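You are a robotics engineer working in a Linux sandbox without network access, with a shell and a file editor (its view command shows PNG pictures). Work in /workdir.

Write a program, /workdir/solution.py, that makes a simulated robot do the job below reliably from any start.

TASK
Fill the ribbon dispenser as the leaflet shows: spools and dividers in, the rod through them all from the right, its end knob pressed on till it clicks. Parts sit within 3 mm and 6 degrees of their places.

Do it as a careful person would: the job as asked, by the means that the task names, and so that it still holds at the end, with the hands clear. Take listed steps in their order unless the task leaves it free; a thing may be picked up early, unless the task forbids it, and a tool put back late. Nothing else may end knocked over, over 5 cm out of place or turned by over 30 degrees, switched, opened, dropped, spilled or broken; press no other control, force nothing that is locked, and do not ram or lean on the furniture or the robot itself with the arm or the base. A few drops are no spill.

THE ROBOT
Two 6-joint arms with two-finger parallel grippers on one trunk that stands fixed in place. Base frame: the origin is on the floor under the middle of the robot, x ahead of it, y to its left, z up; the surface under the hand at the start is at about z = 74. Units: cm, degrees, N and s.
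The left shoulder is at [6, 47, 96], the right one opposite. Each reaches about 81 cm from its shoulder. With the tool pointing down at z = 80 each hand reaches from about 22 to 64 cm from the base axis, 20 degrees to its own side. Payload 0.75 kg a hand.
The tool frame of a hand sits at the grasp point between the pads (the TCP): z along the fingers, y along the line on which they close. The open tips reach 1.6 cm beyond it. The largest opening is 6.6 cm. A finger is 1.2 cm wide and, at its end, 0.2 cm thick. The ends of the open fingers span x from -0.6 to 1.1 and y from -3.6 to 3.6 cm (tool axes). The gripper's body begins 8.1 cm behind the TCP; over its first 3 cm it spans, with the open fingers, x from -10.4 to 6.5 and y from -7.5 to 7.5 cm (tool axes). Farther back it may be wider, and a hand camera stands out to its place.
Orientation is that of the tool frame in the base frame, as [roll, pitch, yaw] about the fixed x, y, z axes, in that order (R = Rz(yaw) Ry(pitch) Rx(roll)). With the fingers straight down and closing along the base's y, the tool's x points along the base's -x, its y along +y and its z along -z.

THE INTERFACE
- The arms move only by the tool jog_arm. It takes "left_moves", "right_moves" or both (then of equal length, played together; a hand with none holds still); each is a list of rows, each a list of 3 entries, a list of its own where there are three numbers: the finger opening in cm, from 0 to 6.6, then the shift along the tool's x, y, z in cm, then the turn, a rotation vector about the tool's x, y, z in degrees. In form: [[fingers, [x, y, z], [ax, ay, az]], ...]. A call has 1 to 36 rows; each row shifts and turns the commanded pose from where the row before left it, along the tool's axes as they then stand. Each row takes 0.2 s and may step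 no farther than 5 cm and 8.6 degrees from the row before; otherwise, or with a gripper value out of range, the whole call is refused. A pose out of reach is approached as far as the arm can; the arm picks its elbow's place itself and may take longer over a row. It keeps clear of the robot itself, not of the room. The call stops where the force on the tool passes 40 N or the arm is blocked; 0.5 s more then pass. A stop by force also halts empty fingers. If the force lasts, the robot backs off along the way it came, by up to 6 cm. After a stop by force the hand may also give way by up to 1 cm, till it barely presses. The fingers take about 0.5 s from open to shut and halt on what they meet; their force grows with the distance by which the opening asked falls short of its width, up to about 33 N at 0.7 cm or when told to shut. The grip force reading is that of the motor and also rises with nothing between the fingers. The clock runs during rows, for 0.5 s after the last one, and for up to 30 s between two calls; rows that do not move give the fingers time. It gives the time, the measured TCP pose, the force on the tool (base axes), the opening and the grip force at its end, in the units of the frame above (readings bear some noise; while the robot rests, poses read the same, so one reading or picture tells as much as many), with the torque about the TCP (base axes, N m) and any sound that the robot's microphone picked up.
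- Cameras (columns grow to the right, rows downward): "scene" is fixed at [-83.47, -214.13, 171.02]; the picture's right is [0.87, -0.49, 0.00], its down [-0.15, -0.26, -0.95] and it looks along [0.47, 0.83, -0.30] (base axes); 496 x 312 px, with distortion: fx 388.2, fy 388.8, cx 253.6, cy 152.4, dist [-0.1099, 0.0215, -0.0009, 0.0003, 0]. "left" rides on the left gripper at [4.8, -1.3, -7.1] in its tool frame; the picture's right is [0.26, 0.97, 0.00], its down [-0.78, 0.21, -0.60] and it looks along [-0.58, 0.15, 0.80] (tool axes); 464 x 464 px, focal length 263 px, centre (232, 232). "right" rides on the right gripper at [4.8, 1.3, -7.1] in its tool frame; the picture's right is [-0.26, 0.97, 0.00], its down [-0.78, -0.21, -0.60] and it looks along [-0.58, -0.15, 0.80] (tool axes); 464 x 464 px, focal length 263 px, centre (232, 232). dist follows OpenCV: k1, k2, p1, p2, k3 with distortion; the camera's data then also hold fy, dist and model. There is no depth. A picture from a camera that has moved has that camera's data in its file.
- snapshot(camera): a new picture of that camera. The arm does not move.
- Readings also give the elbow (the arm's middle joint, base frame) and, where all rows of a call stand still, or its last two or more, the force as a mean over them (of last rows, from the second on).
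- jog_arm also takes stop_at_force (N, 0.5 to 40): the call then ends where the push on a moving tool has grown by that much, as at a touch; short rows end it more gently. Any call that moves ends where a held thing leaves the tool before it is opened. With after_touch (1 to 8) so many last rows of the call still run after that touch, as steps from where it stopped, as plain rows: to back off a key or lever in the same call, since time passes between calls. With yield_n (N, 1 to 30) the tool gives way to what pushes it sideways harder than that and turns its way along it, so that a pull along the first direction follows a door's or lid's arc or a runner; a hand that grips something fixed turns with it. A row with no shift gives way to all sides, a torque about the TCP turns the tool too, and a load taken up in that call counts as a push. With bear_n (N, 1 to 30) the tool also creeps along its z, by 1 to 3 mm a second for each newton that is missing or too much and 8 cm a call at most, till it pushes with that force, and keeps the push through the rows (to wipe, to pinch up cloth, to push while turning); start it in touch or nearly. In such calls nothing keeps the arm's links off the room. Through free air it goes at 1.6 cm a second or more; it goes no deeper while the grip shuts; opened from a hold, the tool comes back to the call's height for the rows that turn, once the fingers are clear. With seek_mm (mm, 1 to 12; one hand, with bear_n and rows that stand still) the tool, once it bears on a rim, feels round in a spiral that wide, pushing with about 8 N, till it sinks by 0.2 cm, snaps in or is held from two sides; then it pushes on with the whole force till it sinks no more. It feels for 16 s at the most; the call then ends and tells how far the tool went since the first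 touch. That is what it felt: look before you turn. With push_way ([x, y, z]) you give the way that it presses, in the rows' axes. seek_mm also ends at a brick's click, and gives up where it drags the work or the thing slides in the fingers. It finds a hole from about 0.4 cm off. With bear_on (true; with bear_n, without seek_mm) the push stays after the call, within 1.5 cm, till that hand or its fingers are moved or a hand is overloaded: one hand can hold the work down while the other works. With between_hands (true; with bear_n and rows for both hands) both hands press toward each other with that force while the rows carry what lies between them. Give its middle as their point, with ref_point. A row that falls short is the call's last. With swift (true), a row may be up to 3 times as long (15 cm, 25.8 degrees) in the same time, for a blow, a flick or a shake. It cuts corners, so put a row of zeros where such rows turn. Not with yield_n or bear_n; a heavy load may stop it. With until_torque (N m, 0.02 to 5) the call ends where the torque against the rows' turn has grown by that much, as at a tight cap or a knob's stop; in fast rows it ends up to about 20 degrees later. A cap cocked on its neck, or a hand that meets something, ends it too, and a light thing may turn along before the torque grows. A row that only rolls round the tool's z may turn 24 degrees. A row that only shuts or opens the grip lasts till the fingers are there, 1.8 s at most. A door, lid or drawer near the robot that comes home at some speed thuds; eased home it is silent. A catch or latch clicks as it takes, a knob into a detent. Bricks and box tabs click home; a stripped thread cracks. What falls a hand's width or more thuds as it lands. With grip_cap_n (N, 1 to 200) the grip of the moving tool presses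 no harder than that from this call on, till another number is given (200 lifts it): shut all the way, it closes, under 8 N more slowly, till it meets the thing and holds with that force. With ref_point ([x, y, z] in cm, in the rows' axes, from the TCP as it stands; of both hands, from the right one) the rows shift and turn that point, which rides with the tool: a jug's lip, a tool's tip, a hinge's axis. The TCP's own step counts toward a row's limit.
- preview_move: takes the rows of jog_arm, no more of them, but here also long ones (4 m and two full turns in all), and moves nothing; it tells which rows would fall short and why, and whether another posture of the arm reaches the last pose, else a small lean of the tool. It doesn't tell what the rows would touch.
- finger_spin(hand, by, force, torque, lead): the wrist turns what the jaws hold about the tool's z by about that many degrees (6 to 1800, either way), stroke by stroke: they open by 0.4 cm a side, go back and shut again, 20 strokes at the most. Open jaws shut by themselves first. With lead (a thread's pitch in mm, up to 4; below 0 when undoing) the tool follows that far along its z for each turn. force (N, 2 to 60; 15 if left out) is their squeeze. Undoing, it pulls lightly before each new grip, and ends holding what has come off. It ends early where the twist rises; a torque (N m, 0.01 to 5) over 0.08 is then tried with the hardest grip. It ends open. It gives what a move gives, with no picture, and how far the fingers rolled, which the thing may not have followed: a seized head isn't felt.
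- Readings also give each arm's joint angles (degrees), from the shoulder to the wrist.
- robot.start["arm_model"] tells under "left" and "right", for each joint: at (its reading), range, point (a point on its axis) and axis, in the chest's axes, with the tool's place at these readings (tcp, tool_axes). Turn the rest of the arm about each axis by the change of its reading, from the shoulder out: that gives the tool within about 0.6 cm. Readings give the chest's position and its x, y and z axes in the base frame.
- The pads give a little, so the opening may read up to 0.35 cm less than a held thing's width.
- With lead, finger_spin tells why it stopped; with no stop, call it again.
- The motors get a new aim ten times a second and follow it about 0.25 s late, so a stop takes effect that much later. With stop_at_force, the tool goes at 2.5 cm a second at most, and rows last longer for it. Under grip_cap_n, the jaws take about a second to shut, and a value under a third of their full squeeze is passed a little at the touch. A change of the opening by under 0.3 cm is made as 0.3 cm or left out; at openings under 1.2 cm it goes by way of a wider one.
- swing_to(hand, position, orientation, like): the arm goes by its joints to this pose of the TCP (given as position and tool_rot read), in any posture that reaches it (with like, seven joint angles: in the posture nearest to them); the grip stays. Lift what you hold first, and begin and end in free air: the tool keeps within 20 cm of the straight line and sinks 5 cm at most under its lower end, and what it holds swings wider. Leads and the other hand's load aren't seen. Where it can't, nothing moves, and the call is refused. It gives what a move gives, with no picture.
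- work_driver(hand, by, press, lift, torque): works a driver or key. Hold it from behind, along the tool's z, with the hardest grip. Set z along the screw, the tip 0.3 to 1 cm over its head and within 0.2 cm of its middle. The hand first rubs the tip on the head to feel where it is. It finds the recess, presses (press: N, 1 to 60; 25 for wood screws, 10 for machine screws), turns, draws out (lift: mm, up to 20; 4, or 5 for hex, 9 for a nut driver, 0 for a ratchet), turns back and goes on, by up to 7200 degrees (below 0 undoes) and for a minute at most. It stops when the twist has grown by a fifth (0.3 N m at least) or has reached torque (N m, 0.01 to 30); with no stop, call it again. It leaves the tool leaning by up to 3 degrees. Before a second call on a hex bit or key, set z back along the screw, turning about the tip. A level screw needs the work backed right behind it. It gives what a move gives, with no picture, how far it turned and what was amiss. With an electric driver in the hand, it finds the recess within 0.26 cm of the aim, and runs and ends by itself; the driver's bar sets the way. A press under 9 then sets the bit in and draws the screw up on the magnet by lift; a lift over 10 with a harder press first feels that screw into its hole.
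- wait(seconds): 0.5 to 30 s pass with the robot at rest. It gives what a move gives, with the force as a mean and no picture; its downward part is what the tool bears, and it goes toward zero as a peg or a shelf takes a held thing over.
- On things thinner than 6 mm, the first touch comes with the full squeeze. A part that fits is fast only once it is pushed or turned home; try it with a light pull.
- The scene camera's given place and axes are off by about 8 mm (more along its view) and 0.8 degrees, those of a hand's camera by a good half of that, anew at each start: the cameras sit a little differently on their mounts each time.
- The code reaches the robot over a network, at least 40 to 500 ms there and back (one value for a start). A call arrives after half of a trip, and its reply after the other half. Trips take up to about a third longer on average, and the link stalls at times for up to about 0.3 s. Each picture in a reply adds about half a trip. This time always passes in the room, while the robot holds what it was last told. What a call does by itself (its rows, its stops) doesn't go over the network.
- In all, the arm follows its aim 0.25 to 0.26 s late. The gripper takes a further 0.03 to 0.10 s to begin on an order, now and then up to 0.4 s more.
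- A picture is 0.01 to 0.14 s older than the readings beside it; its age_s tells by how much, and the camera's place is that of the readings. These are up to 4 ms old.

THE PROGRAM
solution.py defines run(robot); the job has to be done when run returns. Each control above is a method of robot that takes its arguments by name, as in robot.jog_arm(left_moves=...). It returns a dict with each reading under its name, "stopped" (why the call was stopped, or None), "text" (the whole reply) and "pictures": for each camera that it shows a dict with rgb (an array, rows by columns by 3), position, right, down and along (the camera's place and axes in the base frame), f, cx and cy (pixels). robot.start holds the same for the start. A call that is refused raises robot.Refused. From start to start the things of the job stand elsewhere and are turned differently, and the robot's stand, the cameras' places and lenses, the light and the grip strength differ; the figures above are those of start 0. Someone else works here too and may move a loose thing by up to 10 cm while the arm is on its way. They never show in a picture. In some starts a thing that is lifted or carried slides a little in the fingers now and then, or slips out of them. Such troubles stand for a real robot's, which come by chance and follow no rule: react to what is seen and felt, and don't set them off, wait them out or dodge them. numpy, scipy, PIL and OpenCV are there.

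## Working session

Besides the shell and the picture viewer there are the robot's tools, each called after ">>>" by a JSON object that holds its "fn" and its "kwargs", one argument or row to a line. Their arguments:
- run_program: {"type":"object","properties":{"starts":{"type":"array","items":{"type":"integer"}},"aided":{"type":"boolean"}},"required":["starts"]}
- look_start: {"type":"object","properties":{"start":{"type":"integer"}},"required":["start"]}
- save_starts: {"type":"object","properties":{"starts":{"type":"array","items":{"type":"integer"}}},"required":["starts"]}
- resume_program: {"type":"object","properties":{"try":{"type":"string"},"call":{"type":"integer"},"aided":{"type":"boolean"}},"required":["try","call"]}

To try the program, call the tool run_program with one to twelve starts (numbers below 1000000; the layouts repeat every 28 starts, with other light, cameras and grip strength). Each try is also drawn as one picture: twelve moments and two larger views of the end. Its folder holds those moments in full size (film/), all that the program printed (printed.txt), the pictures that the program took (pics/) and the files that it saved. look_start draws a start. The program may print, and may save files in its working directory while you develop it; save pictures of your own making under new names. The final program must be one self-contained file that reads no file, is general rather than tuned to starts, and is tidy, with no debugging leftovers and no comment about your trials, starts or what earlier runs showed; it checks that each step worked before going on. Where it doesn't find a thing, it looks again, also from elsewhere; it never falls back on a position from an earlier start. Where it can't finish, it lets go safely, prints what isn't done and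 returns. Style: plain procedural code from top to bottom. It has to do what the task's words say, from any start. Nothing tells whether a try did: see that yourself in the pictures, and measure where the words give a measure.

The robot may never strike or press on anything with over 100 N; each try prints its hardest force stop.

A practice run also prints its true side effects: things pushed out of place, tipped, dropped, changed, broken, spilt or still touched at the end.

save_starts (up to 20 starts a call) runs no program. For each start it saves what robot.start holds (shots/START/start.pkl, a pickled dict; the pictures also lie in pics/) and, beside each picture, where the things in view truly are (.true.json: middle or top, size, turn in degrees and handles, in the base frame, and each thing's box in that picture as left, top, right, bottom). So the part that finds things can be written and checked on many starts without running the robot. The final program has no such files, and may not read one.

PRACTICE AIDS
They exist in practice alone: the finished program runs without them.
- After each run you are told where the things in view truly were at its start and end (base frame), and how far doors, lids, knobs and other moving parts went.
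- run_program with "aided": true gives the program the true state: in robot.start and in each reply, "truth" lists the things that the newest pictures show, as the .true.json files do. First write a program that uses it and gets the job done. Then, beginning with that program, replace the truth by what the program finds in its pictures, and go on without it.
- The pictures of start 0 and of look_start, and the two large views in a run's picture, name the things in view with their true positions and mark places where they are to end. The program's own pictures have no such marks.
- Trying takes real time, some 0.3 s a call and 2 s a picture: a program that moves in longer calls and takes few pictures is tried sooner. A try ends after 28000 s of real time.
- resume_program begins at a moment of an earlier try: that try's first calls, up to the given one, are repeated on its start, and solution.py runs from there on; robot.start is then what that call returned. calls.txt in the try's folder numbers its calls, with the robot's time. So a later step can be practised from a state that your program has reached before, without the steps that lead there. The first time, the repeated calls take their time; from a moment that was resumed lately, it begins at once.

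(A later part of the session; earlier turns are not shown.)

```bash
cd /workdir && cat src/a_head.py src/b_model.py src/c_fit.py
```

```text
"""Fill the ribbon dispenser: four dividers, five spools, the rod and its end knob.

All places are in the board's frame: origin under the middle of the holder, on top of the
board, x ahead, y to the left, z up, in cm. The hand cameras are located against a model of
the kit in every picture, and that corrects what the arms read.
"""
from functools import lru_cache
from itertools import product
from types import SimpleNamespace as Record

import cv2
import numpy as np
from scipy.spatial import ConvexHull
from scipy.spatial.transform import Rotation

DEG = np.pi / 180
X, Y, Z = np.eye(3)


class Trouble(Exception):
    """A step that has not worked."""


class Dropped(Trouble):
    """A thing has left the fingers."""


# ---------------------------------------------------------------- poses

def turn(axis, degrees):
    return cv2.Rodrigues(np.asarray(axis, float) * (degrees * DEG))[0]


def pose(place=(0, 0, 0), axes=np.eye(3)):
    result = np.eye(4)
    result[:3, :3], result[:3, 3] = axes, place
    return result


def inverse(frame):
    return pose(-frame[:3, :3].T @ frame[:3, 3], frame[:3, :3].T)


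def about_face(frame):
    """The same place, turned half round its own z."""
    return frame * [-1, -1, 1, 1]


def apply(frame, points):
    return np.asarray(points, float) @ frame[:3, :3].T + frame[:3, 3]


def shifted(frame, by):
    return pose(by) @ frame


def step_pose(step):
    """The pose made by a shift and a rotation vector (radians)."""
    return pose(step[:3], Rotation.from_rotvec(step[3:]).as_matrix())


def step_between(first, second):
    """Shift and rotation vector from one pose to another, in the axes of the first."""
    change = inverse(first) @ second
    return np.r_[change[:3, 3], Rotation.from_matrix(change[:3, :3]).as_rotvec()]


def blend(first, second, part):
    """The pose that lies this part of the straight way from one pose to another."""
    return first @ step_pose(part * step_between(first, second))


def spread(shift, degrees):
    """Covariance of a pose from the standard deviations of its shift and turn."""
    return np.diag(np.r_[np.broadcast_to(shift, 3), np.broadcast_to(degrees, 3) * DEG] ** 2)


def length(vector):
    return np.linalg.norm(vector, axis=-1)


def unit(vector):
    return vector / (length(vector)[..., None] + 1e-12)
# ---------------------------------------------------------------- models of the things

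SURFACE_Z = 74.0                # the table's top in the robot's frame
TABLE_Z = -0.9
AXIS_Z = 3.9                    # height of the rod's axis in the holder
FLOOR_Z = 1.2                   # the holder's floor
HALF_LENGTH = 8.7               # of the holder
SLOTS = {"divider 1": 4.8, "divider 2": 1.6, "divider 3": -1.6, "divider 4": -4.8}
BAYS = {"red": 6.4, "yellow": 3.2, "green": 0.0, "blue": -3.2, "purple": -6.4}
RACK = [(8.8, y) for y in (-15.0, -19.5, -24.0, -28.5)]
CRADLES = [(7.5, 16), (7.5, 24), (7.5, 32), (-3, 24), (-3, 32)]
ROD_REST, KNOB_REST = (-9.1, -31, 2.0), (-7, 15.5, 1.36)
DIVIDER_OUTLINE = np.array([(-3.1, 0), (3.1, 0), (3.1, 4.5), (1.2, 7.8), (-1.2, 7.8), (-3.1, 4.5)])
DIVIDER_MIDDLE = 3.6 * Z
SPOOL_RADIUS, SPOOL_HALF = 2.5, 1.1
KNOB_RADIUS, KNOB_HALF = 1.2, 1.0   # of the rod's head too
ROD_TIP = 19.8                  # from the middle of the rod's head
TIP = np.array([0.33, 0, 1.6])  # the middle of the fingertips in the tool's frame
MOST_FACES = 34

# logarithms of brightness, red / green and blue / green of an upward face, less those of white
COLOURS = {
    "teal": (-0.7, -0.5, 0.03), "brown": (-0.4, 0.23, -0.24), "board": (-0.2, 0.12, -0.18),
    "divider": (-0.35, 0.15, -0.25), "rod": (-0.6, 0.26, -0.28), "knob": (-0.95, 0.3, -0.21),
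    "table": (-0.42, -0.03, 0.02), "white": (0.0, 0.0, 0.0), "finger": (-1.5, 0.0, 0.0),
    "hole": (-0.7, 0.0, 0.0), "red": (-0.7, 0.95, 0.04), "yellow": (-0.3, 0.18, -0.95),
    "green": (-0.8, -0.48, -0.35), "blue": (-0.65, -0.21, 0.47), "purple": (-0.5, 0.36, 0.62),
}
MATERIALS = list(COLOURS)
LOOKS = np.array(list(COLOURS.values()))


def box(x0, x1, y0, y1, z0, z1):
    return np.array([[x, y, z] for x in (x0, x1) for y in (y0, y1) for z in (z0, z1)], float)


def plate(outline, *ys):
    """Corners of an outline in x and z, repeated at each y."""
    return np.array([[x, y, z] for y in ys for x, z in outline], float)


def disc(radius, *ys, z=0.0, sides=32):
    angles = (np.arange(sides) + 0.5) * 2 * np.pi / sides
    return plate(np.c_[radius * np.cos(angles), z + radius * np.sin(angles)], *ys)


def make_shape(solids, spacing=0.25):
    """Face planes and points along the edges of a list of (corners, material) convex solids."""
    planes, edges = [], []
    for number, (corners, _) in enumerate(solids):
        faces = []
        for face in ConvexHull(corners).equations:
            if not any(np.abs(face - known).max() < 1e-4 for known in faces):
                faces.append(face)
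        faces = np.array(faces)
        planes.append(faces[np.arange(MOST_FACES) % len(faces)])
        on = (np.abs(corners @ faces[:, :3].T + faces[:, 3]) < 1e-5).astype(int)
        for i, j in zip(*np.nonzero(np.triu(on @ on.T >= 2, 1))):
            run = corners[j] - corners[i]
            if length(run) < 0.06:
                continue
            sides = faces[np.flatnonzero(on[i] & on[j])[:2], :3].ravel()
            count = max(1, int(length(run) / spacing / (3 if length(run) > 22 else 1)))
            edges += [np.r_[corners[i] + run * (k + 0.5) / count, unit(run), sides, number]
                      for k in range(count)]
    edges = np.array(edges)
    middles = np.array([(corners.min(0) + corners.max(0)) / 2 for corners, _ in solids])
    return Record(
        planes=np.array(planes), middles=middles,
        halves=np.array([np.ptp(corners, axis=0) / 2 for corners, _ in solids]),
        radii=np.array([length(solid[0] - middle).max() for solid, middle in zip(solids, middles)]),
        materials=np.array([MATERIALS.index(material) for _, material in solids]),
        corners=np.vstack([corners for corners, _ in solids]),
        points=edges[:, :3], runs=edges[:, 3:6], sides=edges[:, 6:12].reshape(-1, 2, 3),
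        owners=edges[:, 12].astype(int))


def holder_shape():
    angles = np.arange(15, 166, 15) * DEG
    end = [(3.4, FLOOR_Z), *zip(2.6 * np.cos(angles), AXIS_Z + 2.6 * np.sin(angles)), (-3.4, FLOOR_Z)]
    rib = ((0.25, FLOOR_Z), (0.25, 2.88), (0.4, 3.18), (0.75, 3.18), (0.75, FLOOR_Z))
    solids = [(box(-4, 4, -HALF_LENGTH, HALF_LENGTH, 0, FLOOR_Z), "teal")]
    for s in (1, -1):
        solids += [(plate(end, s * 7.7, s * HALF_LENGTH), "teal"),
                   (disc(0.7, s * 7.69, s * 8.71, z=AXIS_Z, sides=16), "hole"),
                   (box(s * 3.2, s * 3.6, -7.7, 7.7, FLOOR_Z, 2.36), "teal")]
        solids += [(box(s * 1.51, s * 2.0, max(y - 1.34, -7.7), min(y + 1.34, 7.7), FLOOR_Z, 1.89), "brown")
                   for y in BAYS.values()]
        solids += [(np.array([[s * x, slot + t * y, z] for x in (2.63, 3.18) for y, z in rib]), "teal")
                   for slot in SLOTS.values() for t in (1, -1)]
    return make_shape(solids)


def board_shape():
    blocks = [box(-10.25, -7.95, y - 0.5, y + 0.5, 0, 1.55) for y in (-15.05, -28.8)]
    for s in (1, -1):
        for t in (1, -1):
            blocks += [box(s * 1.9, s * 4.89, t * 8.82, t * 9.59, 0, 0.77),
                       box(s * 4.12, s * 4.89, t * 6.6, t * 8.82, 0, 0.77)]
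        blocks += [box(x - 2, x + 2, y + s * 0.27, y + s * 0.85, 0, 1.35) for x, y in RACK]
        blocks += [box(x + s * 1.5, x + s * 2, y - 1.5, y + 1.5, 0, 0.68) for x, y in CRADLES]
        blocks += [box(-9.1 + s * 0.5, -9.1 + s * 1.15, y - 0.5, y + 0.5, 1.55, 2.17) for y in (-15.05, -28.8)]
        blocks += [box(-7 + s * 0.73, -7 + s * 1.22, 14, 17, 0, 0.4)]
    return make_shape([(box(-13, 13, -36, 36, TABLE_Z, 0), "board")] + [(block, "brown") for block in blocks])


def divider_shape():
    """Its origin is the middle of its foot; y runs through it."""
    hole = disc(0.8, -0.21, 0.21, z=AXIS_Z - FLOOR_Z, sides=16)
    return make_shape([(plate(DIVIDER_OUTLINE, -0.2, 0.2), "divider"), (hole, "hole")], 0.15)


@lru_cache(maxsize=None)
def spool_shape(colour):
    """Its origin is its middle; y is its axis, as for the rod and the knob."""
    return make_shape([
        (disc(SPOOL_RADIUS, 0.95, SPOOL_HALF), "white"), (disc(SPOOL_RADIUS, -0.95, -SPOOL_HALF), "white"),
        (disc(2.4, -0.95, 0.95), colour), (disc(1.82, -1.105, 1.105), colour),
        (disc(1.27, -1.11, 1.11), "white"), (disc(0.72, -1.115, 1.115, sides=16), "hole")], 0.15)


def rod_shape():
    shaft = np.r_[disc(0.45, 1, ROD_TIP - 0.55, sides=16), disc(0.19, ROD_TIP, sides=16)]
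    return make_shape([(shaft, "rod"), (disc(KNOB_RADIUS, -KNOB_HALF, KNOB_HALF), "knob")], 0.15)


def knob_shape():
    """Its hole opens toward -y."""
    hole = disc(0.6, -KNOB_HALF - 0.01, 0, sides=16)
    return make_shape([(disc(KNOB_RADIUS, -KNOB_HALF, KNOB_HALF), "knob"), (hole, "hole")], 0.1)


def finger_corners(side, opening):
    """The wedge of one finger and the thicker root behind it, in the tool's frame."""
    wedge = np.r_[box(-0.17, 0.83, 0, 0.15, 1.6, 1.6)[::2], box(-1.97, 1.85, 0.49, 2.4, -3.5, -3.5)[::2]]
    root = np.r_[wedge[4:], box(-2.6, 2.9, 0.55, 2.6, -4.2, -4.2)[::2], box(-2.8, 2.9, 0.6, 2.8, -6.6, -6.6)[::2]]
    return [(part + [0, opening / 2, 0]) * [1, side, 1] for part in (wedge, root)]


def hand_corners(sign, opening):
    """Fingers, rail, both cameras and wrist, in the tool's frame."""
    housing = [(-2.6, -11.4), (-8.8, -8.9), (-10.6, -11.6), (-6.5, -14.2), (-2.6, -13.2)]
    return [*finger_corners(1, opening), *finger_corners(-1, opening), box(-2.6, 2.6, -7.5, 7.5, -11, -7.4),
            box(2.6, 6.3, -1.1, 1.1, -9, -6.3) - 1.3 * sign * Y, plate(housing, -2.4, 2.4),
            box(-3.5, 3.5, -3.5, 3.5, -23.5, -11)]


@lru_cache(maxsize=None)
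def hand_shape(sign, opening):
    return make_shape([(corners, "finger") for corners in hand_corners(sign, opening)], 0.4)


@lru_cache(maxsize=None)
def leaflet_shape():
    """Its origin is on the table, under the middle of the page's lower edge."""
    return make_shape([(plate([(0, 0.3), (13.2, 26.9), (19.3, 0.3)], -21, 21), "white")], 0.15)


def finger_shape(opening):
    shape = make_shape([(finger_corners(side, opening)[0], "finger") for side in (1, -1)], 0.1)
    ends = shape.points[:, 2] > -2.2
    for name in ("points", "runs", "sides", "owners"):
        setattr(shape, name, getattr(shape, name)[ends])
    return shape


def make_thing(name, shape, where, lost=False):
    return Record(name=name, shape=shape, pose=where, lost=lost)


def is_divider(thing):
    return thing.name in SLOTS


def size_of(thing):
    """Radius and half the length of a round thing."""
    return (SPOOL_RADIUS, SPOOL_HALF) if thing.name in BAYS else (KNOB_RADIUS, KNOB_HALF)


def corners_of(thing):
    return apply(thing.pose, thing.shape.corners)


def gap(first, second, most=3.0):
    """The free distance between two things, or a little less; below zero where they overlap."""
    for one, other in ((first, second), (second, first)):
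        shape, into = other.shape, inverse(other.pose) @ one.pose
        apart = length(np.maximum(np.abs(apply(into, one.shape.middles)[:, None] - shape.middles) - shape.halves, 0))
        close = apart < one.shape.radii[:, None] + most
        if not close.any():
            break
        points, solids = apply(into, one.shape.points[close.any(1)[one.shape.owners]]), np.flatnonzero(close.any(0))
        outside = (np.abs(points[:, None] - shape.middles[solids]) - shape.halves[solids]).max(2)
        point, solid = np.nonzero(outside < most)
        planes = shape.planes[solids[solid]]
        heights = np.einsum("nfk,nk->nf", planes[..., :3], points[point]) + planes[..., 3]
        most = heights.max(1).min(initial=most)
    return most
# ---------------------------------------------------------------- fitting models to pictures

def make_view(picture):
    """A picture without lens distortion, with its colour features; the camera's pose comes later."""
    rgb = np.asarray(picture["rgb"]).astype(np.float32)
    focal = np.array([picture["f"], picture.get("fy", picture["f"])], float)
    centre = np.array([picture["cx"], picture["cy"]], float) - 0.5
    if picture.get("dist") is not None:
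        lens = np.array([[focal[0], 0, centre[0]], [0, focal[1], centre[1]], [0, 0, 1]])
        rgb = cv2.undistort(rgb, lens, np.array(picture["dist"], float))
    logs = np.log(cv2.GaussianBlur(rgb, (0, 0), 0.6) + 10)
    features = np.dstack([np.log(np.exp(logs).mean(2)), logs[..., 0] - logs[..., 1], logs[..., 2] - logs[..., 1]])
    return Record(rgb=rgb, features=features, focal=focal, centre=centre, pose=np.eye(4),
                  size=np.array(rgb.shape[1::-1]), free=np.ones(rgb.shape[:2], np.uint8),
                  white=np.array([np.percentile(features[..., 0], 97), 0.02, -0.11]), likeness={})


def project(view, points):
    local = apply(inverse(view.pose), points)
    return local[..., :2] / np.maximum(local[..., 2:], 0.1) * view.focal + view.centre, local[..., 2]


def rays_through(view, pixels):
    flat = (np.asarray(pixels, float) - view.centre) / view.focal
    return unit(np.c_[flat, np.ones(len(flat))]) @ view.pose[:3, :3].T


def on_level(view, pixels, z):
    """Where the rays through these pixels meet a level plane."""
    rays = rays_through(view, pixels)
    return view.pose[:3, 3] + rays * ((z - view.pose[2, 3]) / np.minimum(rays[:, 2], -1e-3))[:, None]


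def sample(image, pixels):
    """The image at these pixels, between pixels too; zero outside it."""
    grid = pixels.reshape(-1, pixels.shape[-2], 2).astype(np.float32)
    values = cv2.remap(image, grid[..., 0], grid[..., 1], cv2.INTER_LINEAR)
    return values.reshape(pixels.shape[:-1] + image.shape[2:])


def hide(view, corners, margin):
    """Leave the outline of a convex solid out of all fits in this picture."""
    pixels, depth = project(view, corners)
    if (depth > 0.3).sum() >= 3:
        outline = cv2.convexHull(pixels[depth > 0.3].clip(-5000, 5000).round().astype(np.int32))
        cv2.fillConvexPoly(view.free, outline, 0)
        cv2.polylines(view.free, [outline], True, 0, 2 * margin + 1)


def cast(things, origin, rays):
    """Distance, number, material and normal of the first solid on each ray; -1 where there is none."""
    distance = np.full(len(rays), np.inf)
    solid, material = np.full((2, len(rays)), -1)
    normal = np.zeros((len(rays), 3))
    first = 0
    for thing in things:
        shape, axes = thing.shape, thing.pose[:3, :3]
        start, ways = apply(inverse(thing.pose), origin), rays @ axes
        ahead = ways @ (shape.middles - start).T
        ray, part = np.nonzero(length(shape.middles - start) ** 2 - ahead ** 2 < shape.radii ** 2)
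        slope = np.einsum("nfk,nk->nf", shape.planes[part, :, :3], ways[ray])
        reach = -(shape.planes @ np.r_[start, 1])[part] / np.where(np.abs(slope) < 1e-9, 1e-9, slope)
        enter = np.where(slope < 0, reach, -np.inf)
        face, enter = enter.argmax(1), enter.max(1)
        hit = (enter > 0) & (enter < np.where(slope >= 0, reach, np.inf).min(1)) & (enter < distance[ray])
        order = np.flatnonzero(hit)[np.argsort(-enter[hit])]
        ray, part = ray[order], part[order]
        distance[ray], solid[ray], material[ray] = enter[order], first + part, shape.materials[part]
        normal[ray] = shape.planes[part, face[order], :3] @ axes.T
        first += len(shape.radii)
    return distance, solid, material, normal


def visible_edges(view, movers, others):
    """The edge points of the movers that the view should show, and the colour step across each."""
    eye = view.pose[:3, 3]
    firsts = np.cumsum([0] + [len(thing.shape.radii) for thing in movers])
    points = np.vstack([apply(thing.pose, thing.shape.points) for thing in movers])
    runs = np.vstack([thing.shape.runs @ thing.pose[:3, :3].T for thing in movers])
    sides = np.vstack([thing.shape.sides @ thing.pose[:3, :3].T for thing in movers])
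    owners = np.concatenate([thing.shape.owners + first for thing, first in zip(movers, firsts)])
    facing = np.einsum("nsk,nk->ns", sides, eye - points) > 0
    smooth = (sides[:, 0] * sides[:, 1]).sum(1) > 0.85
    pixels, depth = project(view, points)
    keep = np.where(smooth, facing.sum(1) == 1, facing.any(1)) & (depth > 1)
    keep &= ((pixels > 3) & (pixels < view.size - 4)).all(1)
    keep &= sample(view.free, pixels.clip(0, view.size)) > 0
    keep = np.flatnonzero(keep)
    keep = keep[np.sort(np.unique(pixels[keep] // 2 @ [1, 1000], return_index=True)[1])]
    points, pixels, owners = points[keep], pixels[keep], owners[keep]
    along = unit(project(view, points + 0.01 * runs[keep])[0] - pixels)
    across = along[:, ::-1] * [-1, 1]
    rays = rays_through(view, np.vstack([pixels, pixels - 1.2 * across, pixels + 1.2 * across]))
    distance, solid, material, normal = (
        found.reshape(3, len(points), *found.shape[1:]) for found in cast(movers + others, eye, rays))
    keep = (distance[0] > length(points - eye) - 0.05) & (solid[1:] == owners).any(0)
    alike = material[1] == material[2]
    crease = alike & ((normal[1] * normal[2]).sum(1) > 0.85)
    keep &= ~(crease & np.isclose(distance[1], distance[2], atol=1))
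    looks = LOOKS[np.where(material < 0, MATERIALS.index("table"), material)]
    looks[..., 0] -= 0.45 * (1 - normal[..., 2].clip(0, 1)) * (material >= 0)
    step = looks[2] - looks[1]
    vague = (material[1:] == MATERIALS.index("hole")).any(0)
    vague |= (np.abs(step[:, 0]) < 0.35) & (length(step[:, 1:]) < 0.12)
    step[:, 0] = np.where(np.abs(step[:, 0]) < 0.35, 0, 0.35 * step[:, 0])
    return Record(points=points[keep], pixels=pixels[keep], across=across[keep], vague=vague[keep],
                  step=unit(step[keep]), outline=(material[1:] < 0).any(0)[keep],
                  weight=np.where(vague | alike, 0.35, 1.0)[keep])


def edge_score(edges, change):
    """How well changes of the features across the edges agree with the expected ones, 0 to 1."""
    change = change * np.float32([0.35, 1, 1])
    agreed = (change * edges.step[:, None]).sum(-1)
    agreed = agreed * np.clip(1.6 * agreed / (length(change) + 1e-6), 0, 1)
    agreed = np.where(edges.vague[:, None], np.abs(change[..., 0]), agreed)
    return agreed / (agreed + 0.05)


def match_edges(view, edges, reach):
    """The offset of the best picture edge within reach of each model edge, and its weight."""
    offsets = np.arange(-reach - 1.5, reach + 1.6, 0.5)
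    grid = edges.pixels[:, None] + offsets[:, None] * edges.across[:, None]
    features, rgb = sample(view.features, grid), sample(view.rgb, grid)
    slope = length(rgb[:, 2:] - rgb[:, :-2])
    before, middle, after = slope[:, 1:-3], slope[:, 2:-2], slope[:, 3:-1]
    offsets, grid = offsets[3:-3], grid[:, 3:-3]
    score = edge_score(edges, features[:, 6:] - features[:, :-6]) * middle / (middle + 6)
    score *= (middle >= after) & (middle > before) & (sample(view.free, grid) > 0)
    score *= ((grid > 2) & (grid < view.size - 3)).all(-1)
    best = np.arange(len(score)), (score * np.exp(-0.5 * (offsets / reach) ** 2)).argmax(1)
    bend = np.minimum(before[best] - 2 * middle[best] + after[best], -1e-6)
    return offsets[best[1]] + 0.25 * (before[best] - after[best]) / bend, score[best] * (score[best] > 0.1)


def pixel_motion(view, points, pivot):
    """How the pixels of points move with a small step of the pivot that carries them."""
    local = apply(inverse(view.pose), points)
    lens = np.zeros((len(points), 2, 3))
    lens[:, 0, 0] = lens[:, 1, 1] = 1
    lens[:, :, 2] = -local[:, :2] / local[:, 2:]
    shift = lens * view.focal[:, None] / local[:, 2, None, None] @ view.pose[:3, :3].T @ pivot[:3, :3]
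    return np.concatenate([shift, np.cross(apply(inverse(pivot), points)[:, None], shift)], axis=2)


def carried(things, motion):
    return [make_thing(thing.name, thing.shape, motion @ thing.pose) for thing in things]


def coarse_steps(sights, pivot, covariance):
    """A few promising steps of the pivot within its uncertainty, by a narrowing random search."""
    random = np.random.default_rng(0)
    root = np.linalg.cholesky(covariance + 1e-12 * np.eye(6))
    tracks = []
    for view, movers, others in sights:
        edges = visible_edges(view, movers, others)
        chance = edges.weight * random.random(len(edges.weight)) ** 0.5
        some = np.argsort(-chance)[:260]
        if len(some) >= 8:
            edges = Record(**{name: values[some] for name, values in vars(edges).items()})
            tracks.append((view, edges, pixel_motion(view, edges.points, pivot) @ root))
    if not tracks:
        return [np.zeros(6)]
    flow = np.vstack([track[2].reshape(-1, 6) for track in tracks])
    strength, ways = np.linalg.eigh(2 * flow.T @ flow / len(flow))
    strength = np.sqrt(strength.clip(1e-6))
    if strength.max() < 1.2:
        return [np.zeros(6)]
    kept, width = np.zeros((1, 6)), 1.2 * strength.max()
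    while True:
        blur = np.clip(width / 5, 1, 4)
        tries = kept[np.arange(500) % len(kept)]
        tries = np.r_[kept, tries + random.normal(size=(500, 6)) * np.minimum(width / strength, 1.1) @ ways.T]
        total = -0.3 * (tries ** 2).sum(1)
        for view, edges, motion in tracks:
            soft = cv2.GaussianBlur(view.features, (0, 0), blur * 0.7)
            grid = edges.pixels[:, None] + np.einsum("npk,tk->ntp", motion, tries)
            gap = blur * edges.across[:, None]
            score = edge_score(edges, sample(soft, grid + gap) - sample(soft, grid - gap))
            inside = (sample(view.free, grid + gap) > 0) & (sample(view.free, grid - gap) > 0)
            total += edges.weight @ np.where(inside, score, 0.15)
        width *= 0.5
        kept = []
        for good in tries[np.argsort(-total)[:60]]:
            if len(kept) < 6 and all(length((good - other) @ ways * strength) > max(width, 2) for other in kept):
                kept.append(good)
        kept = np.array(kept)
        if width < 1:
            return list(kept[:3] @ root.T)


def refine(sights, pivot, covariance, step, reaches):
    """Move the pivot's things onto the picture edges near them."""
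    prior = np.linalg.inv(covariance + 1e-12 * np.eye(6))
    fit = Record(step=step, information=np.zeros((6, 6)), support=0.0, share=0.0)
    for reach in reaches:
        moved = pivot @ step_pose(fit.step)
        rows = []
        for view, movers, others in sights:
            edges = visible_edges(view, carried(movers, moved @ inverse(pivot)), others)
            if len(edges.points) >= 4:
                slopes = np.einsum("np,npk->nk", edges.across, pixel_motion(view, edges.points, moved))
                rows.append((slopes, *match_edges(view, edges, reach), edges.weight))
        if not rows:
            break
        slopes, offsets, scores, weights = (np.concatenate(column) for column in zip(*rows))
        change = np.zeros(6)
        for scale in (reach, reach / 2, reach / 3, reach / 4, reach / 4):
            misses = offsets - slopes @ change
            trust = 0.5 * scores * weights / (1 + (misses / scale) ** 2) ** 2
            fit.information = slopes.T @ (slopes * trust[:, None])
            change = np.linalg.solve(fit.information + prior, slopes.T @ (trust * offsets) - prior @ fit.step)
        fit.step = step_between(pivot, moved @ step_pose(change))
        fit.support = weights @ (np.minimum(2 * scores, 1) * np.exp(-0.5 * (misses / 0.7) ** 2))
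        fit.share = fit.support / weights.sum()
    fit.merit = fit.support * fit.share - 0.5 * fit.step @ prior @ fit.step
    return fit


def align(sights, pivot, covariance):
    """The step of the pivot that best lays its things on the pictures.

    Each sight is (view, things that move with the pivot, things that only hide them).
    """
    fits = [refine(sights, pivot, covariance, step, (4, 3)) for step in coarse_steps(sights, pivot, covariance)]
    return refine(sights, pivot, covariance, max(fits, key=lambda fit: fit.merit).step, (3, 2, 2))


# ---------------------------------------------------------------- searching pictures

def likeness(view, material):
    """For each pixel, from -1 to 1, how much it looks like a material; zero where it is hidden."""
    if material not in view.likeness:
        light, tint = view.features[..., 0] - view.white[0], view.features[..., 1:] - view.white[1:]
        strength, wanted = length(tint), np.array(COLOURS[material])
        if material == "hole":
            like = 0 * light
        elif material == "white":
            like = np.minimum((light + 0.4) / 0.2, (0.16 - strength) / 0.08)
        else:
            aside = np.arccos(np.clip(unit(tint) @ unit(wanted[1:]), -1, 1)) / DEG
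            like = np.minimum((22 - aside) / 8, (strength / length(wanted[1:]) - 0.45) / 0.15)
            like = np.minimum(like, (wanted[0] + 0.5 - light) / 0.1 if material == "knob" else (light + 1.9) / 0.2)
        view.likeness[material] = (like.clip(-1, 1) * view.free).astype(np.float32)
    return view.likeness[material]


def patches(view, material, least=8):
    """The middles of the patches of a material in the picture, largest first."""
    mask = cv2.morphologyEx(np.uint8(likeness(view, material) > 0), cv2.MORPH_CLOSE, np.ones((5, 5)))
    _, _, sizes, middles = cv2.connectedComponentsWithStats(mask)
    areas = sizes[1:, cv2.CC_STAT_AREA]
    return middles[1:][np.argsort(-areas)[:(areas >= least).sum()]]


def blobs(view, material):
    """The middles of the solid blobs of a material in the picture, thickest first."""
    depth = cv2.GaussianBlur(likeness(view, material), (0, 0), 4.5)
    rows, columns = np.nonzero((depth == cv2.dilate(depth, np.ones((17, 17)))) & (depth > 0.1))
    return np.c_[columns, rows][np.argsort(-depth[rows, columns])]


def cover(view, thing, shifts, cell, others):
    """For each shift of a thing, the area on which the picture agrees with it, less that on which it does not."""
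    eye, corners = view.pose[:3, 3], corners_of(thing)
    middle = (corners.min(0) + corners.max(0)) / 2
    right = unit(np.cross(middle - eye, view.pose[:3, 1]))
    span = np.arange(-1.2, 1.2, cell / length(corners - middle).max()) * length(corners - middle).max()
    grid = np.array(list(product(span, span))) @ [right, unit(np.cross(middle - eye, right))]
    rays = unit(middle + grid - eye)
    distance, solid, material, _ = cast([thing] + others, eye, rays)
    total = np.zeros(len(shifts))
    for kind in set(material[(solid >= 0) & (solid < len(thing.shape.radii))]):
        mine = (material == kind) & (solid < len(thing.shape.radii))
        pixels = project(view, eye + rays[mine] * distance[mine, None] + shifts[:, None])[0]
        agree = sample(likeness(view, MATERIALS[kind]), pixels.clip(-9, 9999)).sum(1)
        total += agree * (0.3 if MATERIALS[kind] == "white" else 1)
    return total * cell ** 2


def search(views, shape, poses, reach, cell, others=()):
    """Each pose, shifted on its level to where the thing fits best, with its score; the best come first."""
    span = np.arange(-reach, reach + 0.01, cell)
    shifts = np.array(list(product(span, span, [0])))
    found = []
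    for where in poses:
        total = sum(cover(view, make_thing("", shape, where), shifts, cell, list(others)) for view in views)
        found.append((total.max(), shifted(where, shifts[total.argmax()])))
    return sorted(found, key=lambda hit: -hit[0])
```

```bash
cd /workdir && cat src/d_arm.py
```

```text
# ---------------------------------------------------------------- moving the arms

UPPER_ARM, FOREARM, HAND, ELBOW_BEND = 30.6, 30.0, 19.98, 11.22
JOINTS_FROM = np.array([-150, -80, 27, -125, 15, -165])
JOINTS_TO = np.array([150, 66, 160, 125, 118, 165])
FRICTION = np.array([0.3, 0.6, 0.42, 0.15, 0.1, 0.2])   # degrees by which moving joints trail
COMPLIANCE = np.array([0.75, 0.22, 0.27, 0.95, 0.5, 1.5])   # degrees per N m
WIDE_OPEN = 6.6


def make_arm(robot, side):
    """An arm. Its joints count like those of the left one; base and offsets turn readings into true poses."""
    start = robot.start
    arm = Record(
        side=side, sign=1 if side == "left" else -1,
        shoulder=np.add(start["arm_model"][side]["point"][1], start["chest position"]),
        base=pose(), offsets=np.zeros(6), doubt=np.zeros((12, 12)), calibrated=False,
        opening=WIDE_OPEN, held=None, hold=None, grip=None,
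        lag=np.c_[np.zeros(6), FRICTION], lag_doubt=np.tile(np.diag([0.5, 0.1]) ** 2, (6, 1, 1)))
    take_reading(arm, start)
    arm.command = forward(arm, arm.joints)
    arm.mount = arm.told_mount = inverse(arm.command) @ camera_pose(start["pictures"][side])
    return arm


def camera_pose(picture):
    axes = np.c_[picture["right"], picture["down"], picture["along"]]
    return pose(picture["position"], Rotation.from_matrix(axes).as_matrix())


def links(arm, joints):
    """The poses of forearm (at the elbow) and tool in the robot's frame."""
    plane = turn(Z, -joints[0])
    elbow = arm.shoulder + UPPER_ARM * (plane @ turn(Y, joints[1] + ELBOW_BEND))[:, 2]
    forearm = plane @ turn(Y, joints[1] + joints[2]) @ turn(Z, -joints[3])
    axes = forearm @ turn(Y, joints[4]) @ turn(Z, -joints[5])
    return pose(elbow, forearm), pose(elbow + FOREARM * forearm[:, 2] + HAND * axes[:, 2], axes)


def forward(arm, joints):
    return links(arm, joints)[1]


def backward(arm, tool):
    """The joints, elbow up, for a pose in the robot's frame; the arm is straight if that is too far."""
    wrist = tool[:3, 3] - HAND * tool[:3, 2] - arm.shoulder
    far = length(wrist)
    swing, lean = -np.arctan2(wrist[1], wrist[0]) / DEG, np.arctan2(length(wrist[:2]), wrist[2]) / DEG
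    bend = (UPPER_ARM ** 2 - FOREARM ** 2) * np.array([1, -1])
    upper, fore = np.arccos(np.clip((far ** 2 + bend) / (2 * far * np.array([UPPER_ARM, FOREARM])), -1, 1)) / DEG
    axes = (turn(Z, -swing) @ turn(Y, lean + fore)).T @ tool[:3, :3]
    wrist_joints = (-np.arctan2(axes[1, 2], axes[0, 2]), np.arccos(np.clip(axes[2, 2], -1, 1)),
                    -np.arctan2(axes[2, 1], -axes[2, 0]))
    return np.r_[swing, lean - upper - ELBOW_BEND, upper + fore + ELBOW_BEND, np.array(wrist_joints) / DEG]


def slopes_of(arm, joints):
    """The tool's step for one degree of each joint."""
    tool = forward(arm, joints)
    return np.array([step_between(tool, forward(arm, joints + 0.01 * one)) / 0.01 for one in np.eye(6)]).T


def tool_pose(arm, joints=None):
    """The true pose of the tool in the board's frame."""
    return arm.base @ forward(arm, (arm.joints if joints is None else joints) + arm.offsets)


def joints_for(arm, tool):
    return backward(arm, inverse(arm.base) @ tool) - arm.offsets


def reserve(joints):
    """By how many degrees these joints stay inside the ranges where the arm works well."""
    return min((joints - JOINTS_FROM).min(), (JOINTS_TO - joints).min())


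def take_reading(arm, reply):
    """Joints that agree with both the joint readings and the finer reading of the tool."""
    side = arm.side
    joints = np.delete(reply[side + "_joint angles"], 2) * [arm.sign, 1, 1, arm.sign, 1, arm.sign]
    axes = Rotation.from_euler("xyz", reply[side + "_tool_rot"], degrees=True).as_matrix()
    weights = np.repeat([5, 1 / DEG], 3)
    slopes = slopes_of(arm, joints) * weights[:, None]
    miss = step_between(forward(arm, joints), pose(reply[side + "_position"], axes)) * weights
    arm.joints = joints + np.linalg.solve(slopes.T @ slopes + np.eye(6), slopes.T @ miss)
    arm.width, arm.force = reply[side + "_gripper_width"], np.array(reply[side + "_force"])
    carry_along(arm)


def carry_along(arm):
    if arm.held is not None:
        arm.held.pose = tool_pose(arm) @ arm.hold


def send(job, aims, **options):
    """Play rows of commanded joints, given by side; returns why it stopped, or None."""
    rows, commands = {}, {}
    for side, joints in aims.items():
        arm, rows[side + "_moves"] = job.arms[side], []
        commands[side] = arm.command
        for aim in joints:
            command = commands[side] if aim is None else forward(arm, aim)
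            step = step_between(commands[side], command).round(9)
            rows[side + "_moves"].append([arm.opening, step[:3].tolist(), (step[3:] / DEG).tolist()])
            commands[side] = command
    try:
        reply = job.robot.jog_arm(**rows, **options)
    except job.robot.Refused as refusal:
        raise Trouble(f"a move was refused: {refusal}") from refusal
    job.clicked |= any(sound in str(reply.get("heard")) for sound in ("snap", "click"))
    for arm in job.arms.values():
        take_reading(arm, reply)
    for side, command in commands.items():
        arm = job.arms[side]
        arm.command = forward(arm, arm.joints) if "measured one" in (reply["stopped"] or "") else command
    for arm in job.arms.values():
        check_hold(arm)
    return reply["stopped"]


def check_hold(arm):
    """Raise Dropped if the fingers have closed on nothing."""
    if arm.held is not None and arm.width < 0.3 * arm.grip.width:
        thing, arm.held = arm.held, None
        thing.lost = True
        raise Dropped(f"the {thing.name} slipped out of the {arm.side} hand")


def learn_lag(arm, miss, way, moved):
    """Kalman step for the sag and the friction of each joint."""
    arm.lag_doubt[:, 0, 0] += 0.03 ** 2 + (0.012 * moved) ** 2
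    slopes = np.c_[np.ones(6), -way]
    shared = np.einsum("jab,jb->ja", arm.lag_doubt, slopes)
    gain = shared / ((shared * slopes).sum(1) + (0.15 / np.maximum(np.abs(way), 0.1)) ** 2)[:, None]
    arm.lag += gain * miss[:, None]
    arm.lag[:, 1] = arm.lag[:, 1].clip(0.03, 1.5)
    arm.lag_doubt -= gain[:, :, None] * shared[:, None]


def follow(job, arm, path, rests=0, touching=False, **options):
    """Follow rows of joints, leading each joint by its friction; returns why it stopped, or None."""
    for first in range(0, len(path), 33):
        rows, start = np.array(path[first:first + 33]), tool_pose(arm)[:3, 3]
        padded = np.r_[[arm.joints] * 3, rows, rows[-1:]]
        ways = ((padded[4:] - padded[:-4]) / 0.15).clip(-1, 1)
        aims = rows - arm.lag[:, 0] + arm.lag[:, 1] * ways
        aimed = backward(arm, arm.command)
        lead_in = joint_path(arm, aimed, aims[0], ease=False)[:-1][:2]
        stopped = send(job, {arm.side: [*lead_in, *aims] + [None] * rests}, **options)
        miss = arm.joints - rows[-1]
        if stopped or np.abs(miss).max() > 4 and not touching:
            line = [a + (b - a) * part for a, b in zip([aimed, *aims], aims) for part in np.linspace(0, 1, 9)]
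            places = np.array([forward(arm, aim)[:3, 3] for aim in line])
            nearest = line[length(places - forward(arm, arm.joints)[:3, 3]).argmin()]
            arm.command = forward(arm, nearest if stopped else arm.joints - arm.lag[:, 0])
            arm.lag_doubt[:, 0, 0] += 0.3 ** 2
            return stopped or "the arm fell short"
        if not touching:
            learn_lag(arm, miss, ways[-1], length(tool_pose(arm)[:3, 3] - start))
    return None


def eased(count):
    """Parts of a way of so many full rows, with a gentle start and end."""
    speeds = np.minimum(np.minimum(np.arange(1, count + 4), np.arange(count + 3, 0, -1) ** 1.4 * 0.6), 3)
    return np.cumsum(speeds) / speeds.sum()


def reaching(arm, joints, place):
    """These joints, with shoulder and elbow changed to bring the tool to a place in the robot's frame."""
    for _ in range(3):
        miss = apply(inverse(forward(arm, joints)), place)
        if length(miss) < 0.3:
            break
        slopes = slopes_of(arm, joints)[:3, :3]
        change = np.linalg.solve(slopes.T @ slopes + 0.01 * np.eye(3), slopes.T @ miss).clip(-15, 15)
        joints = np.r_[(joints[:3] + change).clip(JOINTS_FROM[:3] - 3, JOINTS_TO[:3] + 3), joints[3:]]
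    return joints


def joint_path(arm, start, end, ease=True):
    """Rows between two sets of joints on which the wrist turns evenly and the tool keeps to a straight line."""
    places = np.linspace(forward(arm, start)[:3, 3], forward(arm, end)[:3, 3], 7)
    knots = np.array([reaching(arm, joints, place) for joints, place in zip(np.linspace(start, end, 7), places)])
    tools = [forward(arm, joints) for joints in knots]
    steps = np.array([step_between(*pair) for pair in zip(tools, tools[1:])])
    rows = 6 * max(length(steps[:, :3]).max() / 3.4, length(steps[:, 3:]).max() / DEG / 6)
    count = max(1, int(np.ceil(rows)))
    parts = eased(count) if ease else np.arange(1, count + 1) / count
    return list(np.array([np.interp(parts, np.linspace(0, 1, 7), column) for column in knots.T]).T)


def line_path(arm, start, goal, pace):
    """Rows on the straight way of the tool, at about this many cm a row."""
    step = step_between(start, goal)
    rows = max(length(step[:3]) / pace, length(step[3:]) / DEG / 4)
    parts = eased(int(np.ceil(rows))) if rows > 2 else (0.6, 1)
    path = [joints_for(arm, blend(start, goal, part)) for part in parts]
    if min(map(reserve, path)) < -7:
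        raise Trouble(f"the {arm.side} arm cannot reach that far")
    return path


def slide(job, arm, goal, pace=1.0, **options):
    """Move the tool straight to a pose; returns why it stopped, or None."""
    return follow(job, arm, line_path(arm, tool_pose(arm), goal, pace), **options)


def miss_at(arm, goal, point):
    """How far a point of the tool is from where it is at the goal, and the tool's turn from there."""
    tool = tool_pose(arm)
    return apply(tool, point) - apply(goal, point), length(step_between(goal, tool)[3:]) / DEG


def settle(job, arm, goal, within=0.12, point=TIP, tries=6):
    """Correct the tool till a point of it is so near its place along each axis; tells if nothing was in the way."""
    lag, misses = arm.lag.copy(), []
    while True:
        shift, angle = miss_at(arm, goal, point)
        misses.append(length(shift.clip((-np.inf, -np.inf, 0))))
        if (np.abs(shift) < within).all() and angle < 0.8:
            return True
        stuck = len(misses) > 2 and min(misses[-2:]) > 0.4 and misses[-1] > 0.7 * misses[-2]
        if stuck or len(misses) > tries or slide(job, arm, goal, 0.5):
            break
    if misses[-1] > 0.4:
        arm.lag = lag
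        arm.lag_doubt[:, 0, 0] += 0.2 ** 2
    return misses[-1] <= 0.4


def press(job, pushes):
    """Have each tool, given as (arm, pose, force), push from that pose with that force."""
    aims = {}
    for arm, tool, force in pushes:
        lead = COMPLIANCE * (force @ tool[:3, :3] @ slopes_of(arm, arm.joints)[:3]) / DEG / 100
        aim = joints_for(arm, tool) - arm.lag[:, 0] + lead + arm.lag[:, 1] * (lead / 0.5).clip(-1, 1)
        aims[arm.side] = np.linspace(backward(arm, arm.command), aim, 6)[1:]
    return send(job, aims)


def set_fingers(job, arm, opening):
    arm.opening = opening
    send(job, {arm.side: [None, None]})


# ---------------------------------------------------------------- keeping clear

@lru_cache(maxsize=None)
def forearm_shape():
    return make_shape([(box(-4, 4, -4, 4, -4, FOREARM), "finger")], 0.6)


def arm_things(arm, joints, opening):
    forearm, tool = links(arm, joints + arm.offsets)
    return [make_thing("hand", hand_shape(arm.sign, round(opening, 1)), arm.base @ tool),
            make_thing("forearm", forearm_shape(), arm.base @ forearm)]


def other_arm(job, arm):
    return job.arms["right" if arm.side == "left" else "left"]


def besides(job, *names):
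    """The things whose places are known, except the named ones."""
    return [thing for name, thing in job.things.items() if name not in names and not thing.lost]


def obstacles(job, arm, but=(), arms_give_way=False):
    """All that this arm must keep clear of, except the named things and, if so told, an idle other arm."""
    other = other_arm(job, arm)
    things = [thing for thing in besides(job, *but) if thing is not arm.held] + job.room
    return things + ([] if arms_give_way and not other.held else arm_things(other, other.joints, other.width))


def clearance(moving, things, least=-9.0, most=3.0):
    """The least gap between moving things and others; the search ends once it is under least."""
    for first, second in product(moving, things):
        most = gap(first, second, most)
        if most < least:
            break
    return most


def load_at(arm, joints):
    """The arm and what it holds."""
    moving = arm_things(arm, joints, arm.width)
    return moving + ([make_thing("load", arm.held.shape, moving[0].pose @ arm.hold)] if arm.held else [])


def is_free(arm, path, things, margin):
    """Whether a path keeps the margin, or near its ends at least what they have."""
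    ends = [clearance(load_at(arm, joints), things, most=margin) for joints in (path[0], path[-1])]
    places = np.array([forward(arm, joints)[:3, 3] for joints in path])
    needs = [end + margin / 7 * length(places - place) for end, place in zip(ends, places[[0, -1]])]
    needs = np.minimum(np.min(needs, axis=0), margin) - 0.1
    return all(clearance(load_at(arm, path[row]), things, needs[row], margin) >= needs[row]
               for first in (2, 0, 1, 3) for row in range(first, len(path), 4))


def displaced(arm, joints, by):
    """Joints that hold the tool so far from there, nearer the shoulder where the reach is short."""
    tool = shifted(tool_pose(arm, joints), by)
    inward = length(by) * unit((apply(arm.base, arm.shoulder) - tool[:3, 3]) * [1, 1, 0])
    choices = [joints_for(arm, shifted(tool, part * inward)) for part in (0, 0.3, 0.7, -0.3)]
    return next((choice for choice in choices if reserve(choice) > -3), joints)


def detours(arm, start, end):
    """Stops on the way between two sets of joints: none, low ones before the holder, high ones, and then any."""
    yield []
    if arm.held:
        for up, x, joints in product((1, 2.5, 4), (-6, -9), (end, start)):
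            yield [displaced(arm, joints, (x - tool_pose(arm, joints)[0, 3], 0, up))]
    for up, down in ((0, 3), (3, 0), (3, 3), (0, 6), (6, 0), (6, 6), (10, 10), (17, 17)):
        yield [displaced(arm, start, up * Z), displaced(arm, end, down * Z)]
    for up in (6, 14):
        yield [displaced(arm, start, up * Z), np.array([0, -5, 100, 0, 80, 0.0]), displaced(arm, end, up * Z)]
    for first, last in np.random.default_rng(0).uniform((-9, -8, 1), (5, 8, 12), (40, 2, 3)):
        yield [displaced(arm, start, first), displaced(arm, end, last)]


def route(job, arm, end):
    """Rows to these joints that keep clear of everything, or None."""
    things, start = obstacles(job, arm), arm.joints
    for margin in (1.8, 1.0, 0.5):
        for detour in detours(arm, start, end):
            stops = [start, *detour, end]
            legs = [leg for leg in zip(stops, stops[1:]) if np.abs(leg[0] - leg[1]).max() > 0.05]
            path = [start] + [joints for leg in legs for joints in joint_path(arm, *leg)]
            if is_free(arm, path, things, margin):
                return path[1:]
    return None


def travel(job, arm, goal):
    """Take the tool through free air to a pose."""
    end = joints_for(arm, goal)
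    if reserve(end) < -3:
        raise Trouble(f"the {arm.side} arm cannot reach that far")
    for _ in range(3):
        path = route(job, arm, end)
        if path is None:
            raise Trouble(f"the {arm.side} arm has no free way")
        stopped = follow(job, arm, path, rests=1)
        if not stopped:
            return
    raise Trouble(f"the {arm.side} arm was stopped: {stopped}")


def park(job, arm):
    go_near(job, arm, pinch((-8, 30 * arm.sign, 16), -Z, Y))


def go_near(job, arm, goal):
    shift, angle = miss_at(arm, goal, TIP)
    if length(shift) > 1.5 or angle > 5:
        travel(job, arm, goal)


def is_in_way(job, arm, *goals):
    """Whether the other arm stands where this one is to go."""
    other = other_arm(job, arm)
    moving = [part for goal in goals for part in load_at(arm, joints_for(arm, goal))]
    return clearance(moving, load_at(other, other.joints), 2.5) < 2.5


def make_room(job, arm, *goals):
    if not other_arm(job, arm).held and is_in_way(job, arm, *goals):
        park(job, other_arm(job, arm))
```

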